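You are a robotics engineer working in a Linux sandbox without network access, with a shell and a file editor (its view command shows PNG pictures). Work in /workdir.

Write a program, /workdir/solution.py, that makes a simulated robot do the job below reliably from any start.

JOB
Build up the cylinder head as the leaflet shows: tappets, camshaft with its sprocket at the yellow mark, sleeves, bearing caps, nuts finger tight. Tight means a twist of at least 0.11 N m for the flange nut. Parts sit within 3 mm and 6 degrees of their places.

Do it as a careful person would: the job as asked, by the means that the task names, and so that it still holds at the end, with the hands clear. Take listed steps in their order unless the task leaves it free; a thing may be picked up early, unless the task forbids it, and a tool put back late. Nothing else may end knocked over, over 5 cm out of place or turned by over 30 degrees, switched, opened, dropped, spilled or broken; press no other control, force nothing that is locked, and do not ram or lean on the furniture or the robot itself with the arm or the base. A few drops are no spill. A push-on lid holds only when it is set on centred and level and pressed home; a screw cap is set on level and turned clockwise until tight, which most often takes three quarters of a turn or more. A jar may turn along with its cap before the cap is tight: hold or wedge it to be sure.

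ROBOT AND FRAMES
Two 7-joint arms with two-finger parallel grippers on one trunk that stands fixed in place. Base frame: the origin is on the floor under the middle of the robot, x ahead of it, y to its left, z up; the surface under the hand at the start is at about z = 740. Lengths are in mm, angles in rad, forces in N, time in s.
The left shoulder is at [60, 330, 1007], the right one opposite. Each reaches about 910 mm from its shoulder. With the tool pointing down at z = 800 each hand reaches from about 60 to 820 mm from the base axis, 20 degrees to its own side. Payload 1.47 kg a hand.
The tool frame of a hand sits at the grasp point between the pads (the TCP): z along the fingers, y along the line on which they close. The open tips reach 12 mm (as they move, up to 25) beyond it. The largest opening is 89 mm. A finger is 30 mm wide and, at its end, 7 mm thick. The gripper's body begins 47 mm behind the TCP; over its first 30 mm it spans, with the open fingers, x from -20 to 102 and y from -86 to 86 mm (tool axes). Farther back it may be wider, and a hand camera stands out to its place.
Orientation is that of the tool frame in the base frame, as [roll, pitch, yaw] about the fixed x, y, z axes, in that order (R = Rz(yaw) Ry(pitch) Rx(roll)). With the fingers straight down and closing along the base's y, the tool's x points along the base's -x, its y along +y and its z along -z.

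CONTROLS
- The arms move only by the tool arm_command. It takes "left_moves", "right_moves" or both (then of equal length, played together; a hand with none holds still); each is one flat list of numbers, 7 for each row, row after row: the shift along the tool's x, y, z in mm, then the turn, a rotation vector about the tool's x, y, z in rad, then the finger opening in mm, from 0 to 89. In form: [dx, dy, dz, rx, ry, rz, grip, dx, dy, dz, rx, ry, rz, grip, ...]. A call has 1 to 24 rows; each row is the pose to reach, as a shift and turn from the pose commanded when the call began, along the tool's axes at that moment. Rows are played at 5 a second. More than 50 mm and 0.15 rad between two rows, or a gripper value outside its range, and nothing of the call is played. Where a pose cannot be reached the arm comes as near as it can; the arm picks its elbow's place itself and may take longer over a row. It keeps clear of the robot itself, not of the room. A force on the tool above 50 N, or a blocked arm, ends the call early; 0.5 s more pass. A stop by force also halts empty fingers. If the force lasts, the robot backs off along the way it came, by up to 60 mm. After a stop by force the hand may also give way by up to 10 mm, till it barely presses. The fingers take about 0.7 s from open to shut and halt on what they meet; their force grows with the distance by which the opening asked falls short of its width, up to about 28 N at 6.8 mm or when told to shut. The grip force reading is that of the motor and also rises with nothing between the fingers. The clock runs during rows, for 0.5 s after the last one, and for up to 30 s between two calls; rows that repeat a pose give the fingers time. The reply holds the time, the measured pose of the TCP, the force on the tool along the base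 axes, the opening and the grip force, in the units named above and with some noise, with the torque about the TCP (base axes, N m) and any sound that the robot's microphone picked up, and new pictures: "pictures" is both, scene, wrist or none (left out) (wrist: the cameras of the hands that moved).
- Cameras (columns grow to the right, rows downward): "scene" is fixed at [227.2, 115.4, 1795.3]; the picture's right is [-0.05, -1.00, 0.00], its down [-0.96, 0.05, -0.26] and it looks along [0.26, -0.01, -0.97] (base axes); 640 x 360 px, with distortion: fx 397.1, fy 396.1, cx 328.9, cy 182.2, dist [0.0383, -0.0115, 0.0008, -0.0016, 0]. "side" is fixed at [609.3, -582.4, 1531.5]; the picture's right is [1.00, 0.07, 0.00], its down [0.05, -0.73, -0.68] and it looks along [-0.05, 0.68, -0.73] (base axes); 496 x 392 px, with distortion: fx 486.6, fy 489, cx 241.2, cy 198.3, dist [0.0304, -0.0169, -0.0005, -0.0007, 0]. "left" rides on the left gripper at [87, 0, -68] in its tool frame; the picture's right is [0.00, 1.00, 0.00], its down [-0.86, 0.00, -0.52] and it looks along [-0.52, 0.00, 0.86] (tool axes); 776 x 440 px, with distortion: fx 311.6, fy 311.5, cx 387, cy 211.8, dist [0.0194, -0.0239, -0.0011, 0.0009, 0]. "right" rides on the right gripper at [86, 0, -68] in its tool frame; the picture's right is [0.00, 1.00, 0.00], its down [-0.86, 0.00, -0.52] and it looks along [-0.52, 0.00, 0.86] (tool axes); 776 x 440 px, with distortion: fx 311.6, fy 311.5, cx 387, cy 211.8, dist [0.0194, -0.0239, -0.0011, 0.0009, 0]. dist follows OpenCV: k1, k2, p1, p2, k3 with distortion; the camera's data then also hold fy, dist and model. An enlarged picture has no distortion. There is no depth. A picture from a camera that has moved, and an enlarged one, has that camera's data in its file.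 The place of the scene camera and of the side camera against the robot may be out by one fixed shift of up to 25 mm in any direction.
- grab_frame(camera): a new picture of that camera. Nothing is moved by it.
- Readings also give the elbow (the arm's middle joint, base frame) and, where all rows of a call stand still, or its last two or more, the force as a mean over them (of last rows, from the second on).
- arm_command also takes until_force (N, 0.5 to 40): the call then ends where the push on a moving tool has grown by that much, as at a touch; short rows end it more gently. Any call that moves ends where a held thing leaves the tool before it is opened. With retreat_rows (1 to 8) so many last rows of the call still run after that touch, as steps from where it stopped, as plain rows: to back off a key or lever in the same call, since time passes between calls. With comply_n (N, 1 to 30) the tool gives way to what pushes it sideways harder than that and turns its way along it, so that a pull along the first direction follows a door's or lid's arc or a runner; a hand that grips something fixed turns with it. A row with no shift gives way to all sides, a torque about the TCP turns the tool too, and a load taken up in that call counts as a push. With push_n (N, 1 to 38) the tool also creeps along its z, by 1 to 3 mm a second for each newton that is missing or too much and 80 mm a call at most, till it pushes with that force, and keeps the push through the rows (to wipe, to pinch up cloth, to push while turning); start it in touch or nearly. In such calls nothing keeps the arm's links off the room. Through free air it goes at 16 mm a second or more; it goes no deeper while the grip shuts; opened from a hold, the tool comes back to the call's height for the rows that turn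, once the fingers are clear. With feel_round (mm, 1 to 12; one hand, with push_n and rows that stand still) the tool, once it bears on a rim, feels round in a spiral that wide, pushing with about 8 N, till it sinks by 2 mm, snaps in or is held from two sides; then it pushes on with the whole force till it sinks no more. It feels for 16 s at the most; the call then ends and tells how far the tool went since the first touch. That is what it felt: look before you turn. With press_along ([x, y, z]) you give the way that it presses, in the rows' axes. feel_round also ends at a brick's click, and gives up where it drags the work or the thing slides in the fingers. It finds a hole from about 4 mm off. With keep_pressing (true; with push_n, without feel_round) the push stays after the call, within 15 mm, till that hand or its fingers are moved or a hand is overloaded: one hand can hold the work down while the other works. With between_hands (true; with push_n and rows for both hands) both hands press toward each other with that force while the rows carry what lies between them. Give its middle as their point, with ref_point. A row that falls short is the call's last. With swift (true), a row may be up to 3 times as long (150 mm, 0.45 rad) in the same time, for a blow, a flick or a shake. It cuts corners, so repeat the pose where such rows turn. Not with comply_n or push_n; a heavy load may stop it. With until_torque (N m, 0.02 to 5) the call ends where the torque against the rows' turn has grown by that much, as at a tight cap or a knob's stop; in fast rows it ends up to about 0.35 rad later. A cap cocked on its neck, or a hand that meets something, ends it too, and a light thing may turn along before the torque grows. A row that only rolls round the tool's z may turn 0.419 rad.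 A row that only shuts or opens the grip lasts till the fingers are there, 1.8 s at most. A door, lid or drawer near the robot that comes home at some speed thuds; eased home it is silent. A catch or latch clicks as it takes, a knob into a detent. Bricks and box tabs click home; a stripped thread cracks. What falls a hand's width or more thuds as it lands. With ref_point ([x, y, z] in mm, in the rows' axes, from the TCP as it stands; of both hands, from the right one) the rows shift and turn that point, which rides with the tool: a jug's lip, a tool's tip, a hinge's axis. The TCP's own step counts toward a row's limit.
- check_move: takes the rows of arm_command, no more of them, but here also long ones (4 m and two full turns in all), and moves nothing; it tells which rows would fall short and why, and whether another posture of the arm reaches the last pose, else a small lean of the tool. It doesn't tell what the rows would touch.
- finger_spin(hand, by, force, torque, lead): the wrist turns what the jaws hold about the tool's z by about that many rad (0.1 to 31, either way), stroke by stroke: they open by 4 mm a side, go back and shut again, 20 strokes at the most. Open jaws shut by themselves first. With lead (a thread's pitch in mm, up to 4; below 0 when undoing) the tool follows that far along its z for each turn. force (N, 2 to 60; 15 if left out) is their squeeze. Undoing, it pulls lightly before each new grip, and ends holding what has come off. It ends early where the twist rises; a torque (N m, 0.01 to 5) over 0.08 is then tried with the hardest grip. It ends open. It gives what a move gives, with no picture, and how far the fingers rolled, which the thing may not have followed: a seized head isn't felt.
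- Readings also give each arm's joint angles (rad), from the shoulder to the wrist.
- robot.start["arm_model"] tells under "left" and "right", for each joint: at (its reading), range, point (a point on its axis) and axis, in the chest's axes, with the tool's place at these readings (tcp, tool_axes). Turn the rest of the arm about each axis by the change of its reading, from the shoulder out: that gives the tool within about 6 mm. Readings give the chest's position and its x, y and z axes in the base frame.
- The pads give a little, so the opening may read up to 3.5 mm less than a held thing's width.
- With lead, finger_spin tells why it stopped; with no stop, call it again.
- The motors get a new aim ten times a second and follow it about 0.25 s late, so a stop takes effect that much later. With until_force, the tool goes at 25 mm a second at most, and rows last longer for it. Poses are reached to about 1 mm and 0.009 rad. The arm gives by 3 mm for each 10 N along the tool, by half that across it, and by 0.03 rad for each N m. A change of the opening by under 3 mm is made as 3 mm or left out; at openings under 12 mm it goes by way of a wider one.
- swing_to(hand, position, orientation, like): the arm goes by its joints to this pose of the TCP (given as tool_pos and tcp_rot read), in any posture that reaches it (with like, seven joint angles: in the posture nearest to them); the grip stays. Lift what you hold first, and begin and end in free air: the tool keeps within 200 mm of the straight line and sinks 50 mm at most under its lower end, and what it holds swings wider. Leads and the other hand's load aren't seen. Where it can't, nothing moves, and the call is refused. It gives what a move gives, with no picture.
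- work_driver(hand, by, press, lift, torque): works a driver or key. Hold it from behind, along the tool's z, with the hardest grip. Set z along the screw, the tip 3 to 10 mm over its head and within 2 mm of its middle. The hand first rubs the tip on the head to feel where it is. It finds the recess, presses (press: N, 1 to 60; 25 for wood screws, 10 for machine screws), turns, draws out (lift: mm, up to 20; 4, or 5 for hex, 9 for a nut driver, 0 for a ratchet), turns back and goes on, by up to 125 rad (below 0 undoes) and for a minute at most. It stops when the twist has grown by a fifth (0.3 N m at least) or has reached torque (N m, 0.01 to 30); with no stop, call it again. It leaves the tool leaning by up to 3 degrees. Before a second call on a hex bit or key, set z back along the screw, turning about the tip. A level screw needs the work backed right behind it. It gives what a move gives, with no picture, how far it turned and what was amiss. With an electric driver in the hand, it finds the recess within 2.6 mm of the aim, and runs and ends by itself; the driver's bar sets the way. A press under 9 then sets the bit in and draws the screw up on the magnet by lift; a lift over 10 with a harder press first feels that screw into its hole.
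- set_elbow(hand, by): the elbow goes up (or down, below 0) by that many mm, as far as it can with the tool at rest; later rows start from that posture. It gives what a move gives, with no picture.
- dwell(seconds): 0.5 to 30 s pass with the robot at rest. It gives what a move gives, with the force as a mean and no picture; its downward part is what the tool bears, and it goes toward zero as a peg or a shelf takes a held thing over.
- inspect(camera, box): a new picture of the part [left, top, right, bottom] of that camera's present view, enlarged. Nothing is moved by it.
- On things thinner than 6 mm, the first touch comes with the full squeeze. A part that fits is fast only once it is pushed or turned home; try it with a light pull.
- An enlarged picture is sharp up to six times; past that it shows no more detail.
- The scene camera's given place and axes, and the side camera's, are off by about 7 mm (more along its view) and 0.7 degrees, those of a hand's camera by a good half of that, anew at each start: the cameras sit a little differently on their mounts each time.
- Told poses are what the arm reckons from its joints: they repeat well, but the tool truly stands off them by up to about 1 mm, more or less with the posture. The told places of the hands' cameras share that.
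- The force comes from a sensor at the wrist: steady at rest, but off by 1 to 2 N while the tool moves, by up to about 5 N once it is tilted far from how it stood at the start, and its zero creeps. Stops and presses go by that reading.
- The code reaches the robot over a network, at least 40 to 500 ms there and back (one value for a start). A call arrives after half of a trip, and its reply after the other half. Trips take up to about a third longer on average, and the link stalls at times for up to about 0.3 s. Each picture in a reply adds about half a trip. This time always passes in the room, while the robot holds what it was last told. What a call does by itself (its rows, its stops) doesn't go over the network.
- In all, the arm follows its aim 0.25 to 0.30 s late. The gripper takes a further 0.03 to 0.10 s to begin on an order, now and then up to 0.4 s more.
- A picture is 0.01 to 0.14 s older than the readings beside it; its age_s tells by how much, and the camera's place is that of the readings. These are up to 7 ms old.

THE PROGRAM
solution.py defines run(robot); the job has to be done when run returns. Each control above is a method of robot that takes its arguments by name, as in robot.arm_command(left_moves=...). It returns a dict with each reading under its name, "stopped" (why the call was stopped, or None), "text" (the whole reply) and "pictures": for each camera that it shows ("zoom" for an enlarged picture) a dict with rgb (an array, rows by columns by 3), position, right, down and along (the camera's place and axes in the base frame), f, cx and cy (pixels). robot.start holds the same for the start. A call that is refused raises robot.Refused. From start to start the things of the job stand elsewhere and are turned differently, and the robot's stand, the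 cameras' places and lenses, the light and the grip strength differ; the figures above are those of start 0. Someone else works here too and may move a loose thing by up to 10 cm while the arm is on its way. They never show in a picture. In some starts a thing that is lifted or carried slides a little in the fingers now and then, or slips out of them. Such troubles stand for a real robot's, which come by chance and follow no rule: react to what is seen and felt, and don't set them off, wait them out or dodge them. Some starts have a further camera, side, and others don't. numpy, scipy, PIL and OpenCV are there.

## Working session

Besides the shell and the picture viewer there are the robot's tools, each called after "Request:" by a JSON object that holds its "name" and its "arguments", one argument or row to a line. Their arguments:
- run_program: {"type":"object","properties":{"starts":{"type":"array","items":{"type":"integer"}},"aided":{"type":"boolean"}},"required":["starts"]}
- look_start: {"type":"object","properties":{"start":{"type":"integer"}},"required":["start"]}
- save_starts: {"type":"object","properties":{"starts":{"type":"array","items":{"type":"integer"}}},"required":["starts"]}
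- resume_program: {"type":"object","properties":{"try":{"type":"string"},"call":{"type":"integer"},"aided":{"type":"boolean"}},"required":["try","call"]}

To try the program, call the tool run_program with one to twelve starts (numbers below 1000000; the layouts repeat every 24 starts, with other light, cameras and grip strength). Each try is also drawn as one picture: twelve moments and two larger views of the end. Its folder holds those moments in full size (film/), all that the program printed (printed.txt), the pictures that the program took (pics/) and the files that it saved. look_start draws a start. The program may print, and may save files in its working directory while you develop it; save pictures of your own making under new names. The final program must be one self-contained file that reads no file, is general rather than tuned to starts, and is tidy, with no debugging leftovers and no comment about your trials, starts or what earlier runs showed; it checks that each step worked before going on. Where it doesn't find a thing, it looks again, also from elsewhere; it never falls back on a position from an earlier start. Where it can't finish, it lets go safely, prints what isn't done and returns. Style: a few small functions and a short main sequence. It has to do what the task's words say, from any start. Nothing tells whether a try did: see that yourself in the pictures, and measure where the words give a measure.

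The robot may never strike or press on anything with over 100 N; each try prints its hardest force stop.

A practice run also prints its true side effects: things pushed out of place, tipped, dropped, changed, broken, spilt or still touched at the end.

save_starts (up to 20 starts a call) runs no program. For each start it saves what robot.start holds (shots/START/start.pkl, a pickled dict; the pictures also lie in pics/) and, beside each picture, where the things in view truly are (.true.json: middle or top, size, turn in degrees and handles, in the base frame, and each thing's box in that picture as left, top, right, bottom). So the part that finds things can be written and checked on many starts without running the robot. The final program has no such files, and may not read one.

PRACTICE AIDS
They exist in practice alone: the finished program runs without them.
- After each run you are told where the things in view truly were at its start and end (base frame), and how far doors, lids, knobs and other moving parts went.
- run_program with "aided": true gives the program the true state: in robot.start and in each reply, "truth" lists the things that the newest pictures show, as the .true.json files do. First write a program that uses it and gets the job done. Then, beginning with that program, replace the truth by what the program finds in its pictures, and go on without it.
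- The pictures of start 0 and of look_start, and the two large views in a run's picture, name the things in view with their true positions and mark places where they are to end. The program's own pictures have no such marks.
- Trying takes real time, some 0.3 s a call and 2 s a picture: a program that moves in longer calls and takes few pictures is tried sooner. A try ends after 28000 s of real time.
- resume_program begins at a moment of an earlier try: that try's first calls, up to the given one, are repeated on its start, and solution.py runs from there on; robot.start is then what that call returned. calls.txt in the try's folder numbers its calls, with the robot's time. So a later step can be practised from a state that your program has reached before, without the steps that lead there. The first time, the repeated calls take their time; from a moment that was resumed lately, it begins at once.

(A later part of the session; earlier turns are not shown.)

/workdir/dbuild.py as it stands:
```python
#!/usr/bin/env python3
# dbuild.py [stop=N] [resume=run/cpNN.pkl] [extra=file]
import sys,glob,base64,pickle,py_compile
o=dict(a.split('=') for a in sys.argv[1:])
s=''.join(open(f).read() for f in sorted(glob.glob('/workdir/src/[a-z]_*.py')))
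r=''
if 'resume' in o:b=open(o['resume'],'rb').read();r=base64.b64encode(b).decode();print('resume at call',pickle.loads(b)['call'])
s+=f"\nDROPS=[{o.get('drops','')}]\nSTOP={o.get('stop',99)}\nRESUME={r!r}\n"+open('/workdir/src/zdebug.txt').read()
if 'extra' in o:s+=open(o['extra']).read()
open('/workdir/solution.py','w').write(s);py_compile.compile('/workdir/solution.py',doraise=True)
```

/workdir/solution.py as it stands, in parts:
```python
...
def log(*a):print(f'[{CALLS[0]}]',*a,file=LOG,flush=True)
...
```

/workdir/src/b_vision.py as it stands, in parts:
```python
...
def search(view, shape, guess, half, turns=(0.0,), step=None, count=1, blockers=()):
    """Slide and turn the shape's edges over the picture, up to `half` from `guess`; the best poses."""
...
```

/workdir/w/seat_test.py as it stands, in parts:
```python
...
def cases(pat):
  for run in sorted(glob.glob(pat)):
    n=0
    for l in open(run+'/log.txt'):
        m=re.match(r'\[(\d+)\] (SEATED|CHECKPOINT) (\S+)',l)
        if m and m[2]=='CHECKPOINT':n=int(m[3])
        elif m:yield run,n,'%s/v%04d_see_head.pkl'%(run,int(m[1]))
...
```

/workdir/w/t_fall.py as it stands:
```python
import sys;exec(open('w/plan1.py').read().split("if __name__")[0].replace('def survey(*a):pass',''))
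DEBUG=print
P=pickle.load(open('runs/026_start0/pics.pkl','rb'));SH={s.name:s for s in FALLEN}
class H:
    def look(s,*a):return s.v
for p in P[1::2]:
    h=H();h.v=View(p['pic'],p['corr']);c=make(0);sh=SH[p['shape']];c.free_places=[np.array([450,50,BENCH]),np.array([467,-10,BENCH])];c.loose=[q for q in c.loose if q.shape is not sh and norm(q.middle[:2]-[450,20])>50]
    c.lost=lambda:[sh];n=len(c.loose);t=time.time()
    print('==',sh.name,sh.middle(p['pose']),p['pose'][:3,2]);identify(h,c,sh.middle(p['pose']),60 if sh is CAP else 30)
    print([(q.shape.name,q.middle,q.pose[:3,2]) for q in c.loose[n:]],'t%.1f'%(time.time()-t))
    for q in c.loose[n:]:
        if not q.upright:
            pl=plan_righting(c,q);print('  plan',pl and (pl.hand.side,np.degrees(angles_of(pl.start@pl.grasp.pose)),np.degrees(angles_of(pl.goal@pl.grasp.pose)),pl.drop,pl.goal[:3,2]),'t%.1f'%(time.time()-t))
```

View /workdir/w/a.png

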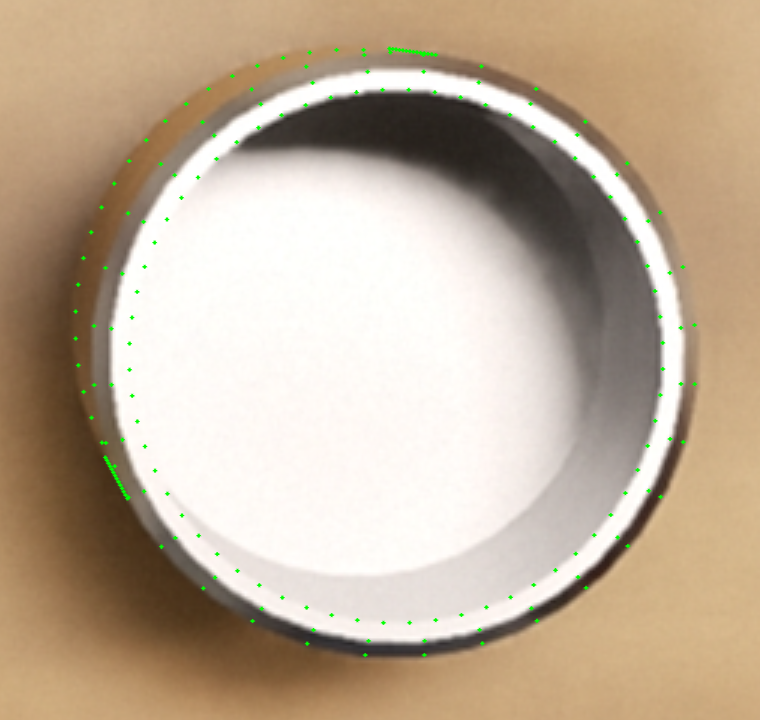

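```bash
cd /workdir && python3 w/t_fall.py | grep -v ident && ./dbuild.py resume=runs/024_start14/cp07.pkl
```

```text
== large tappet [ 419.8 -167.6  756.3] [1.  0.2 0. ]
[('large tappet', array([ 420.2, -167.3,  756.3]), array([1. , 0.2, 0. ]))] t1.7
  plan ('right', array([-0. , 33. , 10.1]), array([  0., -57., -30.]), 12, array([0., 0., 1.])) t3.5
== large tappet [ 420.  -170.   753.6] [ 0.  0. -1.]
[('large tappet', array([ 420.4, -169.8,  753.6]), array([ 0.,  0., -1.]))] t1.6
  plan ('left', array([ -0., -57.,  20.]), array([ -0.,  33., -80.]), 8, array([-0.2,  1. , -0. ])) t12.4
== small tappet [399.8 287.6 753.9] [ 1.  -0.2  0. ]
[('small tappet', array([400.6, 289.4, 753.9]), array([ 1. , -0.2,  0. ]))] t1.6
  plan ('left', array([ -0. ,  33. , -10.1]), array([  0., -57.,  40.]), 4, array([-0.,  0.,  1.])) t2.5
== sleeve [538.9 294.  745.9] [0.9 0.5 0. ]
[('sleeve', array([538.4, 292.8, 745.9]), array([0.9, 0.5, 0. ])), ('sleeve', array([548.4, 314. , 748. ]), array([0., 0., 1.]))] t1.2
  plan ('left', array([-0. , -0. , 28.2]), array([ -0.,  -0., -90.]), 4, array([ 0., -1.,  0.])) t1.4
== bearing cap [608.3 339.8 749.9] [-0.2  1.   0. ]
[('bearing cap', array([608.5, 336. , 749.9]), array([-0.2,  1. ,  0. ]))] t4.0
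  plan ('left', array([ -0. , -57. , -80.8]), array([  -0.,   33., -100.]), 12, array([ 0., -0.,  1.])) t5.8
resume at call 200
```

Request:
{"name": "resume_program", "arguments": {
  "try": "024_start14",
  "call": 200,
  "aided": true
}}

```text
start 14: the program ran to its end; ended at 1566 s after 503 calls; force stops 0; side effects: none; picture: runs/027_start14/film.png
truly, at the start (base frame, mm): small tappet middle [370.0, 150.0, 754.0], turned -105.0 degrees; large tappet middle [333.0, -70.0, 754.0], turned 161.0 degrees; large tappet middle [300.0, -164.0, 754.0], turned 53.0 degrees; small tappet middle [365.0, 23.0, 754.0], turned 164.0 degrees; small tappet middle [296.0, 4.0, 754.0], turned -32.0 degrees; large tappet middle [334.0, -233.0, 754.0], turned -106.0 degrees; camshaft middle [420.0, -81.0, 774.0], turned -96.0 degrees; dowel sleeve middle [420.0, 165.0, 748.0], turned -45.0 degrees; bearing cap middle [666.0, 170.0, 750.0], turned -31.0 degrees; dowel sleeve middle [511.0, 187.0, 748.0], turned 20.0 degrees; bearing cap middle [481.0, 143.0, 750.0], turned -82.0 degrees; flange nut middle [495.0, -298.0, 746.0], turned 40.0 degrees; flange nut middle [629.0, -275.0, 746.0], turned 61.0 degrees; flange nut middle [453.0, -315.0, 746.0], turned 135.0 degrees; flange nut middle [487.0, -363.0, 746.0], turned 55.0 degrees; camshaft rest middle [421.0, -65.0, 757.0], turned -96.0 degrees
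truly, at the end (base frame, mm): small tappet middle [563.0, 31.0, 815.0], turned -102.0 degrees; large tappet middle [559.0, -7.0, 815.0], turned 127.0 degrees; large tappet middle [538.0, -206.0, 815.0], turned -36.0 degrees; small tappet middle [549.0, -107.0, 815.0], turned -163.0 degrees; small tappet middle [542.0, -168.0, 815.0], turned 3.0 degrees; large tappet middle [553.0, -69.0, 815.0], turned -159.0 degrees; camshaft middle [549.0, -104.0, 850.0], turned -96.0 degrees; dowel sleeve middle [530.0, -36.0, 853.0], turned -106.0 degrees; bearing cap middle [545.0, -138.0, 860.0], turned -96.0 degrees; dowel sleeve middle [520.0, -135.0, 853.0], turned -12.0 degrees; bearing cap middle [556.0, -38.0, 860.0], turned -97.0 degrees; flange nut middle [520.0, -135.0, 877.0], turned -165.0 degrees; flange nut middle [582.0, -41.0, 877.0], turned 22.0 degrees; flange nut middle [571.0, -141.0, 877.0], turned -164.0 degrees; flange nut middle [530.0, -36.0, 877.0], turned -155.0 degrees; camshaft rest middle [421.0, -65.0, 757.0], turned -96.0 degrees
real 2969 s
```

```bash
cd /workdir && ls runs/027_start14 | head -30 && cat runs/027_start14/printed.txt && grep -v "  fit\|turn a\|  play" runs/027_start14/log.txt | cut -c1-220
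```

```text
calls.txt
cp08.pkl
cp09.pkl
cp10.pkl
cp11.pkl
cp12.pkl
cp13.pkl
cp14.pkl
cp15.pkl
film
film.png
log.txt
pics
printed.txt
solution.py
v0211_see_held.jpg
v0211_see_held.pkl
v0212_see_head.jpg
v0212_see_head.pkl
v0222_see_head.jpg
v0222_see_head.pkl
v0235_see_head.jpg
v0235_see_head.pkl
v0235_see_seated.jpg
v0235_see_seated.pkl
v0246_see_held.jpg
v0246_see_held.pkl
v0247_see_head.jpg
v0247_see_head.pkl
v0254_see_head.jpg
real 2969 s
[202] PICK sleeve right at [418.84 166.34] [-0. -0. 50.] -> [-50. -26.] [-0. -0. -5.] drop 8 comfort 66 77 t 649
[204] STOCK [('sle', 418, 166), ('sle', 509, 189), ('bea', 480, 141), ('bea', 666, 171), ('nut', 490, -361), ('nut', 455, -313), ('nut', 497, -296), ('nut', 631, -271)]
[215] home [ 0.69 -0.71  5.55] tool axes [ 0.74  0.64 -5.55]
[216] INSERTED joints [ 0.1   0.41  0.53  1.81 -0.24  0.98  0.81]
[231] PRESSED -0.4 left [ 0. -0. -5.]
[235] SEATED -0.25
[235] CHECKPOINT 8 call 235 t 752
[237] PICK sleeve right at [509.45 189.41] [-0. -8. 50.] -> [ 50. -26.] [-0. -8. 25.] drop 12 comfort 60 48 t 768
[239] STOCK [('sle', 509, 189), ('bea', 480, 141), ('bea', 666, 171), ('nut', 490, -361), ('nut', 455, -313), ('nut', 497, -296), ('nut', 631, -271)]
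[250] home [ 0.03 -0.48 11.98] tool axes [  1.45   0.44 -11.9 ]
[250] INSERTED joints [-0.13  0.12  0.54  2.2  -0.08  0.7   0.03]
[264] PRESSED 0.2 right [ 0. -0.  5.]
[268] SEATED -0.34
[268] CHECKPOINT 9 call 268 t 860
[270] PICK bearing cap right at [480.79 141.95] [-0. -8.  9.] -> [-50.   0.] [-0. -8. -5.] drop 4 comfort 51 65 t 868
[272] STOCK [('bea', 480, 141), ('bea', 666, 171), ('nut', 490, -361), ('nut', 455, -313), ('nut', 497, -296), ('nut', 631, -271)]
[284] home [ 0.51 -1.62 -0.05] tool axes [0.66 1.56 0.14]
[285] INSERTED joints [-0.05  0.42  0.69  1.85 -0.46  0.89  0.96]
[288] SEATED -0.51
[288] CHECKPOINT 10 call 288 t 972
[290] PICK bearing cap left at [666.08 171.16] [-0. -8. 60.] -> [50.  0.] [-0. -8. -5.] drop 6 comfort 64 63 t 980
[292] STOCK [('bea', 666, 171), ('nut', 490, -361), ('nut', 455, -313), ('nut', 497, -296), ('nut', 631, -271)]
[303] home [-1.62  0.24  0.99] tool axes [-1.46 -0.07 -1.24]
[304] INSERTED joints [ 0.39  0.74  0.61  1.33 -0.58  1.1   0.98]
[307] SEATED 0.16
[307] CHECKPOINT 11 call 307 t 1074
[309] PICK nut right at [ 631.07 -271.65] [-0. -8. 92.] -> [-50.  26.] [-0. -8. 55.] drop 0 comfort 55 70 t 1092
[311] STOCK [('nut', 490, -361), ('nut', 455, -313), ('nut', 497, -296), ('nut', 631, -271)]
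[325] pull 5.9 [-0.25 -0.69  0.21]
[326] INSERTED joints [ 0.58  0.4  -0.05  1.72 -0.09  0.91  0.67]
[402] TIGHT? 34 [0.21 0.24 0.24 0.25 0.21] free 6.87615280263799e-05 12.9 14.4
[405] SEATED 0.48
[405] CHECKPOINT 12 call 405 t 1537
[407] PICK nut right at [ 455.83 -313.92] [ -0.  -0. -14.] -> [50. 26.] [-0. -0. 55.] drop 0 comfort 23 81 t 1556
[409] STOCK [('nut', 490, -361), ('nut', 455, -313), ('nut', 497, -296)]
[423] pull 6.3999999999999995 [ 0.   -0.55  0.11]
[424] INSERTED joints [ 0.09  0.31  0.3   1.83 -0.12  1.01  0.53]
[501] TIGHT? 35 [0.23 0.28 0.25 0.22 0.19] free -0.010126559674270043 12.9 14.4
[504] SEATED -0.06
[504] CHECKPOINT 13 call 504 t 1966
[506] PICK nut right at [ 490.62 -361.88] [ -0.  -8. -94.] -> [-50. -26.] [-0. -8. 65.] drop 0 comfort 29 66 t 1978
[509] STOCK [('nut', 490, -361), ('nut', 497, -296)]
[523] pull 6.7 [-0.36 -0.26  0.21]
[524] INSERTED joints [ 0.09  0.29  0.54  1.92 -0.3   0.86  0.7 ]
[600] TIGHT? 34 [0.17 0.19 0.28 0.25 0.25] free -0.01127817045223353 12.9 14.1
[603] SEATED 0.57
[603] CHECKPOINT 14 call 603 t 2484
[605] PICK nut right at [ 497.35 -296.71] [  -0.   12. -109.] -> [ 50. -26.] [-0. 12. 55.] drop 0 comfort 15 95 t 2494
[607] STOCK [('nut', 497, -296)]
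[622] pull 7.7 [ 0.06 -0.67 -0.19]
[623] INSERTED joints [-0.14  0.35  0.56  1.8  -0.08  1.24  0.55]
[700] TIGHT? 35 [0.19 0.26 0.27 0.23 0.2 ] free -0.02195053818014938 12.9 14.4
[703] SEATED 0.48
[703] CHECKPOINT 15 call 703 t 2969
```

View /workdir/runs/027_start14/film.png

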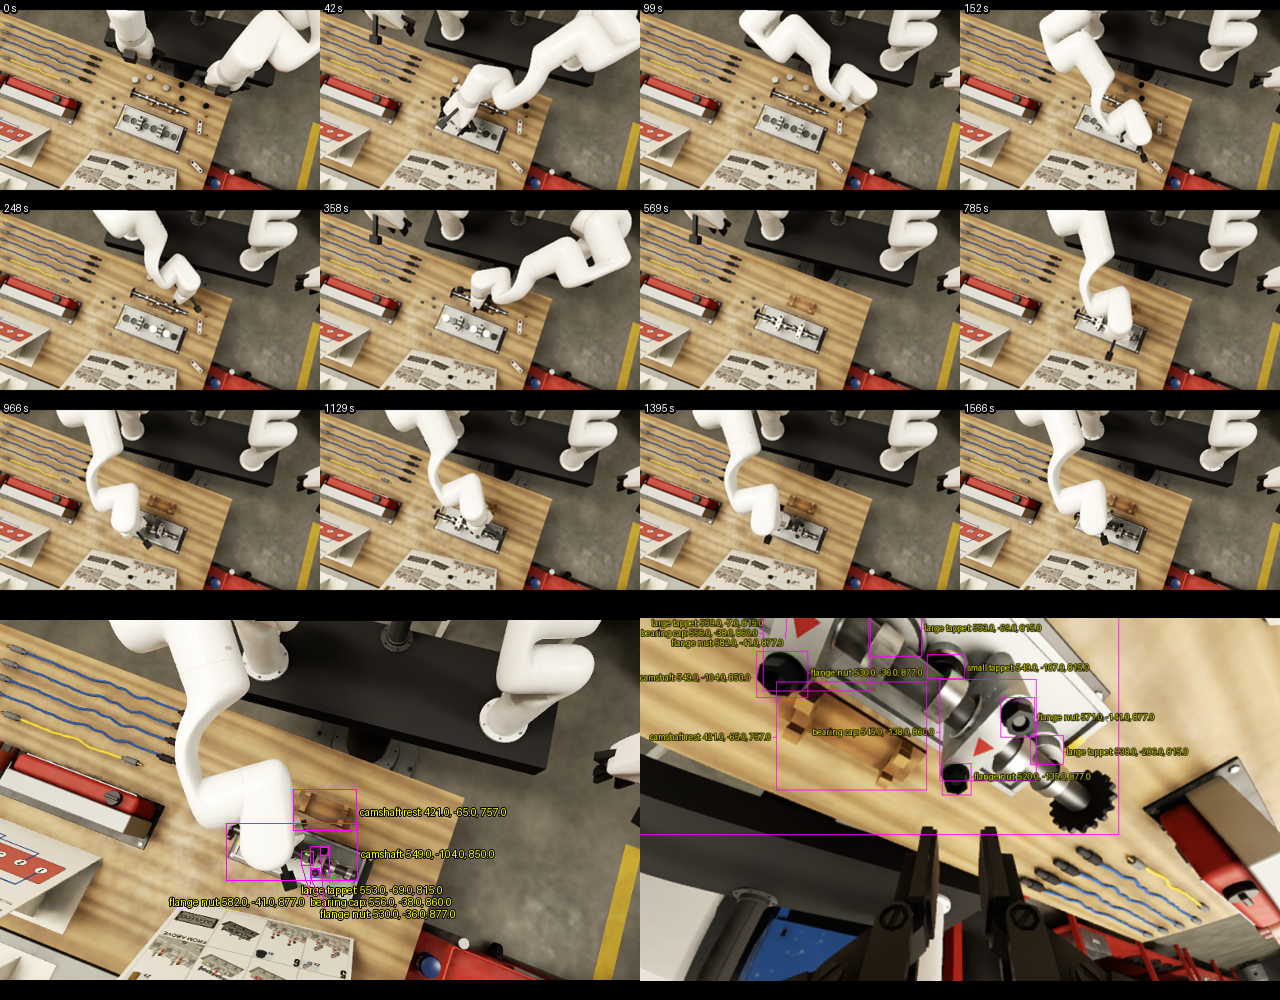

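```bash
cd /workdir && grep "turn a" runs/027_start14/log.txt | sed -n '30,42p' | cut -c1-200; grep "  play" runs/027_start14/log.txt | sed -n '1,30p' | cut -c1-220; ./dbuild.py
```

```text
[384] turn a 60.0 [579.56 -41.7  873.95] [580.43 -42.11 872.3 ] tw 0.01 [ 0.   2.  -0.2] 12.9 27.9 False
[386] turn a 60.0 [579.97 -41.65 874.05] [580.43 -41.91 872.09] tw -0.01 [-0.6  1.5 -0.2] 12.9 28.1 False
[388] turn a 60.0 [580.36 -41.5  873.95] [580.37 -41.76 871.88] tw 0.02 [ 3.4  1.1 -0.4] 12.9 28.2 False
[390] turn a 60.0 [580.6  -41.65 873.55] [580.71 -41.65 871.67] tw -0.01 [ 2.5  0.1 -0.6] 12.9 27.8 False
[392] turn a 60.0 [580.97 -41.62 873.05] [580.96 -41.64 871.46] tw 0.02 [ 2.7  0.4 -0.3] 12.9 27.9 False
[394] turn a 60.0 [580.87 -41.51 872.65] [581.23 -41.6  871.26] tw -0.01 [-0.1 -0.8 -0.1] 12.9 27.0 False
[396] turn a 57.2 [580.88 -41.58 872.95] [581.22 -41.68 871.05] tw -0.09 [ 0.5  0.  -0.3] 12.9 28.4 True
[397] turn a 60.0 [580.95 -41.63 872.95] [581.22 -41.68 871.05] tw 0.21 [-1.  -0.9  2.8] 13.3 27.9 False
[399] turn a 4.0 [581.62 -42.68 870.85] [581.12 -41.77 870.84] tw 0.24 [ 1.6 -2.6 -0.1] 13.3 27.5 False
[400] turn a 8.0 [581.69 -42.46 870.85] [581.12 -41.77 870.84] tw 0.24 [ 1.7 -1.1 -0.6] 13.7 28.2 False
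[401] turn a 12.0 [581.44 -42.66 870.85] [581.12 -41.77 870.84] tw 0.25 [ 2.9 -0.2 -0.3] 14.1 28.0 False
[402] turn a 16.0 [581.48 -42.47 870.85] [581.12 -41.77 870.84] tw 0.21 [ 1.6 -0.5 -0.3] 14.4 27.1 False
[421] turn a 60.0 [ 572.04 -141.15  878.4 ] [ 571.92 -140.54  878.59] tw 0.00 [-1.8 -2.5  5.5] 12.9 27.7 False
[207]   play <genexpr> r 10 err [ 0.29 -0.21 -0.22] z 771.7 F [ 0.1 -0.3  0. ] T [ 0.05  0.01 -0.01] gap 22.8  
[214]   play <genexpr> r 13 err [-0.01  0.29 26.45] z 910.7 F [-0.1 -0.3  0.2] T [ 0.02  0.01 -0.01] gap 12.2 stopped in row 5 (right hand): the force on the tool changed by as much as  
[215]   play feel_round r 2 err [  0.7  -1.  -28.9] z 881.8 F [ 0.3 -0.2  0.1] T [0.04 0.02 0.  ] gap 12.2 stopped in row 2 (right hand): it sank and bears again, or is held from two 
[224]   play <genexpr> l 7 err [ 0.04 -0.21  0.55] z 896.5 F [ 0.3 -0.2  0.6] T [0.02 0.05 0.  ] gap 17.9  
[226]   play <genexpr> l 5 err [ 0.14 -0.41  4.15] z 890.1 F [0.1 0.4 1.1] T [-0.03  0.02  0.  ] gap 8.4 stopped in row 5 (left hand): the force on the tool changed by as much as w 
[227]   play bear_down l 2 err [-0.02 -0.2   3.9 ] z 890.0 F [-0.9  0.8  5.7] T [-0.03  0.07 -0.01] gap 8.4  
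[228]   play bear_down l 2 err [ 0.2 -0.4  7.2] z 889.3 F [-2.4  2.   9.5] T [ 0.07  0.11 -0.01] gap 8.4  
[229]   play bear_down l 2 err [ 1.4 -0.9  8.8] z 886.9 F [-0.8  0.9 11.9] T [0.13 0.08 0.01] gap 8.7  
[230]   play bear_down l 2 err [ 1.6  -1.23 12.6 ] z 886.7 F [-3.3  3.5 17. ] T [0.15 0.12 0.02] gap 8.7  
[231]   play bear_down l 2 err [ 2.33 -2.1  16.  ] z 886.6 F [-3.1  3.8 22.2] T [0.16 0.09 0.01] gap 8.7  
[232]   play press_home l 3 err [0.  0.4 0.4] z 887.0 F [0.3 0.1 0.5] T [0.02 0.05 0.  ] gap 8.4  
[242]   play <genexpr> r 10 err [-0.18 -0.5  -0.59] z 771.6 F [ 0.  -0.2 -0.3] T [0.04 0.01 0.  ] gap 22.8  
[249]   play settle r 2 err [-0.47 -0.28 -1.02] z 913.1 F [-0.2 -0.3 -0.1] T [ 0.04 -0.02  0.  ] gap 12.2  
[250]   play <genexpr> r 11 err [ 0.03 -0.48 -0.02] z 888.1 F [2.2 0.6 0.4] T [ 0.03 -0.05 -0.01] gap 12.2  
[256]   play <genexpr> r 7 err [ 0.07  0.12 -0.13] z 894.3 F [ 0.2 -0.2  0.1] T [0.03 0.04 0.  ] gap 18.6  
[258]   play <genexpr> r 5 err [ 0.57 -0.48  4.17] z 888.6 F [ 0.2 -0.8  0.5] T [0.03 0.02 0.  ] gap 8.0 stopped in row 5 (right hand): the force on the tool changed by as much as  
[259]   play bear_down r 2 err [-0.15  0.2   3.8 ] z 888.4 F [-0.8 -1.1  6.3] T [ 0.    0.01 -0.01] gap 8.0  
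[260]   play bear_down r 2 err [0.25 0.77 6.5 ] z 887.1 F [-3.2 -2.  11.9] T [-0.06  0.02 -0.01] gap 8.4  
[261]   play bear_down r 2 err [ 0.95  1.27 10.3 ] z 886.9 F [-5.6 -3.1 18.8] T [-0.08  0.01 -0.01] gap 8.4  
[262]   play bear_down r 2 err [ 2.45  1.75 11.52] z 885.7 F [-4.4 -1.7 19.8] T [-0.03  0.   -0.01] gap 8.4  
[263]   play bear_down r 2 err [ 3.45  2.18 13.34] z 885.7 F [-3.1 -1.1 20.8] T [-0.04 -0.04 -0.01] gap 8.4  
[264]   play bear_down r 2 err [ 4.23  2.45 14.46] z 885.6 F [-1.9 -0.8 21.5] T [-0.01 -0.1  -0.01] gap 8.4  
[265]   play press_home r 3 err [-0.1  0.   0.4] z 886.0 F [-0.5 -0.3  1.1] T [ 0.02 -0.01 -0.01] gap 8.0  
[275]   play settle r 2 err [ 0.73  0.38 -0.15] z 802.6 F [-0.1 -0.1 -0.6] T [ 0.01 -0.03  0.  ] gap 30.0  
[276]   play <genexpr> r 11 err [ 0.53  0.28 -0.35] z 777.4 F [-0.2 -0.3  0. ] T [ 0.05 -0.02  0.01] gap 30.0  
[283]   play <genexpr> r 12 err [ 0.61 -0.22  7.05] z 898.9 F [-0.1  0.2 -0.3] T [-0.04  0.01  0.  ] gap 20.1 stopped in row 12 (right hand): the force on the tool changed by as much as 
[284]   play feel_round r 2 err [ -0.1  -1.4 -11.1] z 887.8 F [-0.8  0.2  0.2] T [ 0.   -0.05  0.02] gap 20.1 stopped in row 2 (right hand): it sank and bears again, or is held from two 
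[295]   play <genexpr> l 11 err [ 0.21 -0.24 -0.45] z 777.3 F [ 0.3 -0.5  0.4] T [0.06 0.06 0.01] gap 30.4  
[302]   play <genexpr> l 11 err [ 0.18 -0.66 20.49] z 916.1 F [ 0.1 -0.1  1.2] T [0.06 0.09 0.03] gap 20.1 stopped in row 7 (left hand): the force on the tool changed by as much as w 
[303]   play feel_round l 2 err [ -1.8   0.9 -25.5] z 890.6 F [ 0.7 -0.9  1.2] T [0.02 0.03 0.01] gap 20.1 stopped in row 2 (left hand): it sank and bears again, or is held from two  
```

Request:
{"name": "run_program", "arguments": {
  "starts": [22,21,12,20],
  "aided": true
}}

```text
start 22: the program ran to its end; ended at 1012 s after 495 calls; force stops 0; side effects: none; picture: runs/028_start22/film.png
truly, at the start (base frame, mm): small tappet middle [573.0, 95.0, 754.0], turned 43.0 degrees; large tappet middle [566.0, -20.0, 754.0], turned -76.0 degrees; large tappet middle [555.0, -126.0, 754.0], turned 23.0 degrees; small tappet middle [563.0, 41.0, 754.0], turned -100.0 degrees; small tappet middle [508.0, -28.0, 754.0], turned 65.0 degrees; large tappet middle [550.0, -257.0, 754.0], turned 60.0 degrees; camshaft middle [631.0, -20.0, 774.0], turned -94.0 degrees; dowel sleeve middle [559.0, 234.0, 748.0], turned 157.0 degrees; bearing cap middle [848.0, 234.0, 750.0], turned -53.0 degrees; dowel sleeve middle [619.0, 229.0, 748.0], turned 155.0 degrees; bearing cap middle [731.0, 211.0, 750.0], turned -83.0 degrees; flange nut middle [794.0, -236.0, 746.0], turned -84.0 degrees; flange nut middle [692.0, -255.0, 746.0], turned 54.0 degrees; flange nut middle [784.0, -335.0, 746.0], turned 78.0 degrees; flange nut middle [684.0, -300.0, 746.0], turned -107.0 degrees; plug boot middle [502.0, -412.0, 749.0], turned 176.0 degrees
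truly, at the end (base frame, mm): small tappet middle [761.0, -100.0, 815.0], turned 124.0 degrees; large tappet middle [768.0, 0.0, 815.0], turned 49.0 degrees; large tappet middle [772.0, 62.0, 815.0], turned -77.0 degrees; small tappet middle [775.0, 100.0, 815.0], turned 149.0 degrees; small tappet middle [765.0, -38.0, 815.0], turned -39.0 degrees; large tappet middle [759.0, -137.0, 815.0], turned 8.0 degrees; camshaft middle [765.0, -35.0, 849.0], turned -94.0 degrees; dowel sleeve middle [737.0, -67.0, 853.0], turned 102.0 degrees; bearing cap middle [763.0, -69.0, 861.0], turned -94.0 degrees; dowel sleeve middle [744.0, 33.0, 853.0], turned 60.0 degrees; bearing cap middle [770.0, 31.0, 861.0], turned -94.0 degrees; flange nut middle [796.0, 29.0, 881.0], turned -160.0 degrees; flange nut middle [692.0, -255.0, 746.0], turned 54.0 degrees; flange nut middle [784.0, -335.0, 746.0], turned 78.0 degrees; flange nut middle [684.0, -300.0, 746.0], turned -107.0 degrees; camshaft rest middle [632.0, -4.0, 757.0], turned -94.0 degrees
TROUBLE 115 pick a part has been moved
TROUBLE 128 pick a part has been moved
TROUBLE 258 pick a part has been moved
TROUBLE 438 pick a part has been moved
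TROUBLE 494 mount the fingers lost the nut
Stopped: the fingers lost the nut. Not done: nut, nut, nut, nut
The left hand is not clear: the left arm was stopped in row 3 (left hand): the held thing left the tool; the commanded pose is now the measured one
real 1958 s

start 21: the program ran to its end; ended at 467 s after 197 calls; force stops 0; side effects: none; picture: runs/028_start21/film.png
truly, at the start (base frame, mm): small tappet middle [505.0, 239.0, 754.0], turned -87.0 degrees; large tappet middle [508.0, -40.0, 754.0], turned 35.0 degrees; large tappet middle [601.0, -241.0, 754.0], turned -77.0 degrees; small tappet middle [501.0, 183.0, 754.0], turned -12.0 degrees; small tappet middle [503.0, 29.0, 754.0], turned 14.0 degrees; large tappet middle [498.0, -125.0, 754.0], turned 129.0 degrees; camshaft middle [615.0, 12.0, 774.0], turned -92.0 degrees; dowel sleeve middle [645.0, 221.0, 748.0], turned 25.0 degrees; bearing cap middle [820.0, 294.0, 750.0], turned -15.0 degrees; dowel sleeve middle [550.0, 209.0, 748.0], turned 32.0 degrees; bearing cap middle [732.0, 236.0, 750.0], turned -74.0 degrees; flange nut middle [702.0, -216.0, 746.0], turned 88.0 degrees; flange nut middle [764.0, -241.0, 746.0], turned 122.0 degrees; flange nut middle [549.0, -255.0, 746.0], turned 177.0 degrees; flange nut middle [768.0, -279.0, 746.0], turned -163.0 degrees
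truly, at the end (base frame, mm): small tappet middle [747.0, -65.0, 815.0], turned -31.0 degrees; large tappet middle [743.0, 35.0, 815.0], turned 163.0 degrees; large tappet middle [601.0, -241.0, 754.0], turned -77.0 degrees; small tappet middle [745.0, -3.0, 815.0], turned 39.0 degrees; small tappet middle [553.0, 73.0, 754.0], turned 170.0 degrees; large tappet middle [741.0, 97.0, 815.0], turned 176.0 degrees; camshaft middle [615.0, 12.0, 774.0], turned -92.0 degrees; dowel sleeve middle [645.0, 221.0, 748.0], turned 25.0 degrees; bearing cap middle [820.0, 294.0, 750.0], turned -15.0 degrees; dowel sleeve middle [550.0, 209.0, 748.0], turned 32.0 degrees; bearing cap middle [732.0, 236.0, 750.0], turned -74.0 degrees; flange nut middle [702.0, -216.0, 746.0], turned 88.0 degrees; flange nut middle [764.0, -241.0, 746.0], turned 122.0 degrees; flange nut middle [549.0, -255.0, 746.0], turned 177.0 degrees; flange nut middle [768.0, -279.0, 746.0], turned -163.0 degrees; plug boot middle [524.0, -403.0, 749.0], turned -178.0 degrees
TROUBLE 56 pick a part has been moved
TROUBLE 70 insert the left arm was stopped in row 4 (left hand): the held thing left the tool; the commanded pose is now the measured one
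TROUBLE 195 choose no small tappet was found where it can be taken
Stopped: no small tappet was found where it can be taken. Not done: small tappet, large tappet, camshaft, sleeve, sleeve, bearing cap, bearing cap, nut, nut, nut, nut
real 756 s

start 12: the program ran to its end; ended at 353 s after 158 calls; force stops 0; side effects: none; picture: runs/028_start12/film.png
truly, at the start (base frame, mm): small tappet middle [550.0, 144.0, 754.0], turned -160.0 degrees; large tappet middle [503.0, -42.0, 754.0], turned -80.0 degrees; large tappet middle [502.0, -116.0, 754.0], turned 156.0 degrees; small tappet middle [636.0, 177.0, 754.0], turned -7.0 degrees; small tappet middle [518.0, 85.0, 754.0], turned 174.0 degrees; large tappet middle [579.0, -294.0, 754.0], turned -103.0 degrees; camshaft middle [615.0, -13.0, 774.0], turned -98.0 degrees; dowel sleeve middle [674.0, 243.0, 748.0], turned 159.0 degrees; bearing cap middle [609.0, 229.0, 750.0], turned -84.0 degrees; dowel sleeve middle [705.0, 224.0, 748.0], turned 84.0 degrees; bearing cap middle [818.0, 204.0, 750.0], turned -149.0 degrees; flange nut middle [530.0, -204.0, 746.0], turned -126.0 degrees; flange nut middle [763.0, -247.0, 746.0], turned 127.0 degrees; flange nut middle [605.0, -225.0, 746.0], turned -35.0 degrees; flange nut middle [668.0, -363.0, 746.0], turned -101.0 degrees; plug boot middle [467.0, -427.0, 749.0], turned 175.0 degrees
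truly, at the end (base frame, mm): small tappet middle [467.0, 127.0, 754.0], turned -82.0 degrees; large tappet middle [741.0, -21.0, 815.0], turned 53.0 degrees; large tappet middle [746.0, 41.0, 815.0], turned 54.0 degrees; small tappet middle [733.0, -121.0, 815.0], turned 7.0 degrees; small tappet middle [738.0, -59.0, 815.0], turned -93.0 degrees; large tappet middle [579.0, -294.0, 754.0], turned -103.0 degrees; camshaft middle [615.0, -13.0, 774.0], turned -98.0 degrees; dowel sleeve middle [674.0, 243.0, 748.0], turned 159.0 degrees; bearing cap middle [609.0, 229.0, 750.0], turned -84.0 degrees; dowel sleeve middle [705.0, 224.0, 748.0], turned 84.0 degrees; bearing cap middle [818.0, 204.0, 750.0], turned -149.0 degrees; flange nut middle [530.0, -204.0, 746.0], turned -126.0 degrees; flange nut middle [763.0, -247.0, 746.0], turned 127.0 degrees; flange nut middle [605.0, -225.0, 746.0], turned -35.0 degrees; flange nut middle [668.0, -363.0, 746.0], turned -101.0 degrees; plug boot middle [467.0, -427.0, 749.0], turned 175.0 degrees
TROUBLE 64 insert the right arm was stopped in row 5 (right hand): the held thing left the tool; the commanded pose is now the measured one
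TROUBLE 156 choose no small tappet was found where it can be taken
Stopped: no small tappet was found where it can be taken. Not done: small tappet, large tappet, camshaft, sleeve, sleeve, bearing cap, bearing cap, nut, nut, nut, nut
real 544 s

start 20: the program ran to its end; ended at 1728 s after 811 calls; force stops 0; side effects: none; picture: runs/028_start20/film.png
truly, at the start (base frame, mm): small tappet middle [287.0, 202.0, 754.0], turned -132.0 degrees; large tappet middle [251.0, -107.0, 754.0], turned -65.0 degrees; large tappet middle [273.0, -170.0, 754.0], turned -92.0 degrees; small tappet middle [253.0, 86.0, 754.0], turned -118.0 degrees; small tappet middle [286.0, 27.0, 754.0], turned 133.0 degrees; large tappet middle [289.0, -288.0, 754.0], turned -126.0 degrees; camshaft middle [353.0, -78.0, 774.0], turned -90.0 degrees; dowel sleeve middle [448.0, 248.0, 748.0], turned -2.0 degrees; bearing cap middle [427.0, 170.0, 750.0], turned 119.0 degrees; dowel sleeve middle [243.0, 144.0, 748.0], turned 42.0 degrees; bearing cap middle [540.0, 182.0, 750.0], turned -74.0 degrees; flange nut middle [287.0, -226.0, 746.0], turned 162.0 degrees; flange nut middle [596.0, -140.0, 746.0], turned -21.0 degrees; flange nut middle [389.0, -344.0, 746.0], turned -170.0 degrees; flange nut middle [590.0, -220.0, 746.0], turned 79.0 degrees; camshaft rest middle [352.0, -62.0, 757.0], turned -90.0 degrees
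truly, at the end (base frame, mm): small tappet middle [484.0, 51.0, 815.0], turned -123.0 degrees; large tappet middle [484.0, 13.0, 815.0], turned -83.0 degrees; large tappet middle [484.0, -49.0, 815.0], turned -114.0 degrees; small tappet middle [485.0, -149.0, 815.0], turned -97.0 degrees; small tappet middle [485.0, -87.0, 815.0], turned 163.0 degrees; large tappet middle [485.0, -187.0, 815.0], turned -121.0 degrees; camshaft middle [484.0, -85.0, 849.0], turned -89.0 degrees; dowel sleeve middle [459.0, -118.0, 853.0], turned -45.0 degrees; bearing cap middle [485.0, -118.0, 860.0], turned -90.0 degrees; dowel sleeve middle [458.0, -18.0, 853.0], turned -26.0 degrees; bearing cap middle [484.0, -18.0, 860.0], turned -91.0 degrees; flange nut middle [330.0, -43.0, 754.0], turned -130.0 degrees; flange nut middle [511.0, -118.0, 877.0], turned -54.0 degrees; flange nut middle [458.0, -18.0, 877.0], turned -148.0 degrees; flange nut middle [510.0, -18.0, 877.0], turned -158.0 degrees; plug boot middle [289.0, -480.0, 749.0], turned 0.0 degrees
TROUBLE 295 insert the left arm was stopped in row 16 (left hand): the held thing left the tool; the commanded pose is now the measured one
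TROUBLE 330 pick the nut is no longer where it was
TROUBLE 345 pick the nut is no longer where it was
TROUBLE 356 pick the nut is no longer where it was
TROUBLE 809 choose no nut was found where it can be taken
Stopped: no nut was found where it can be taken. Not done: nut
real 3602 s
```

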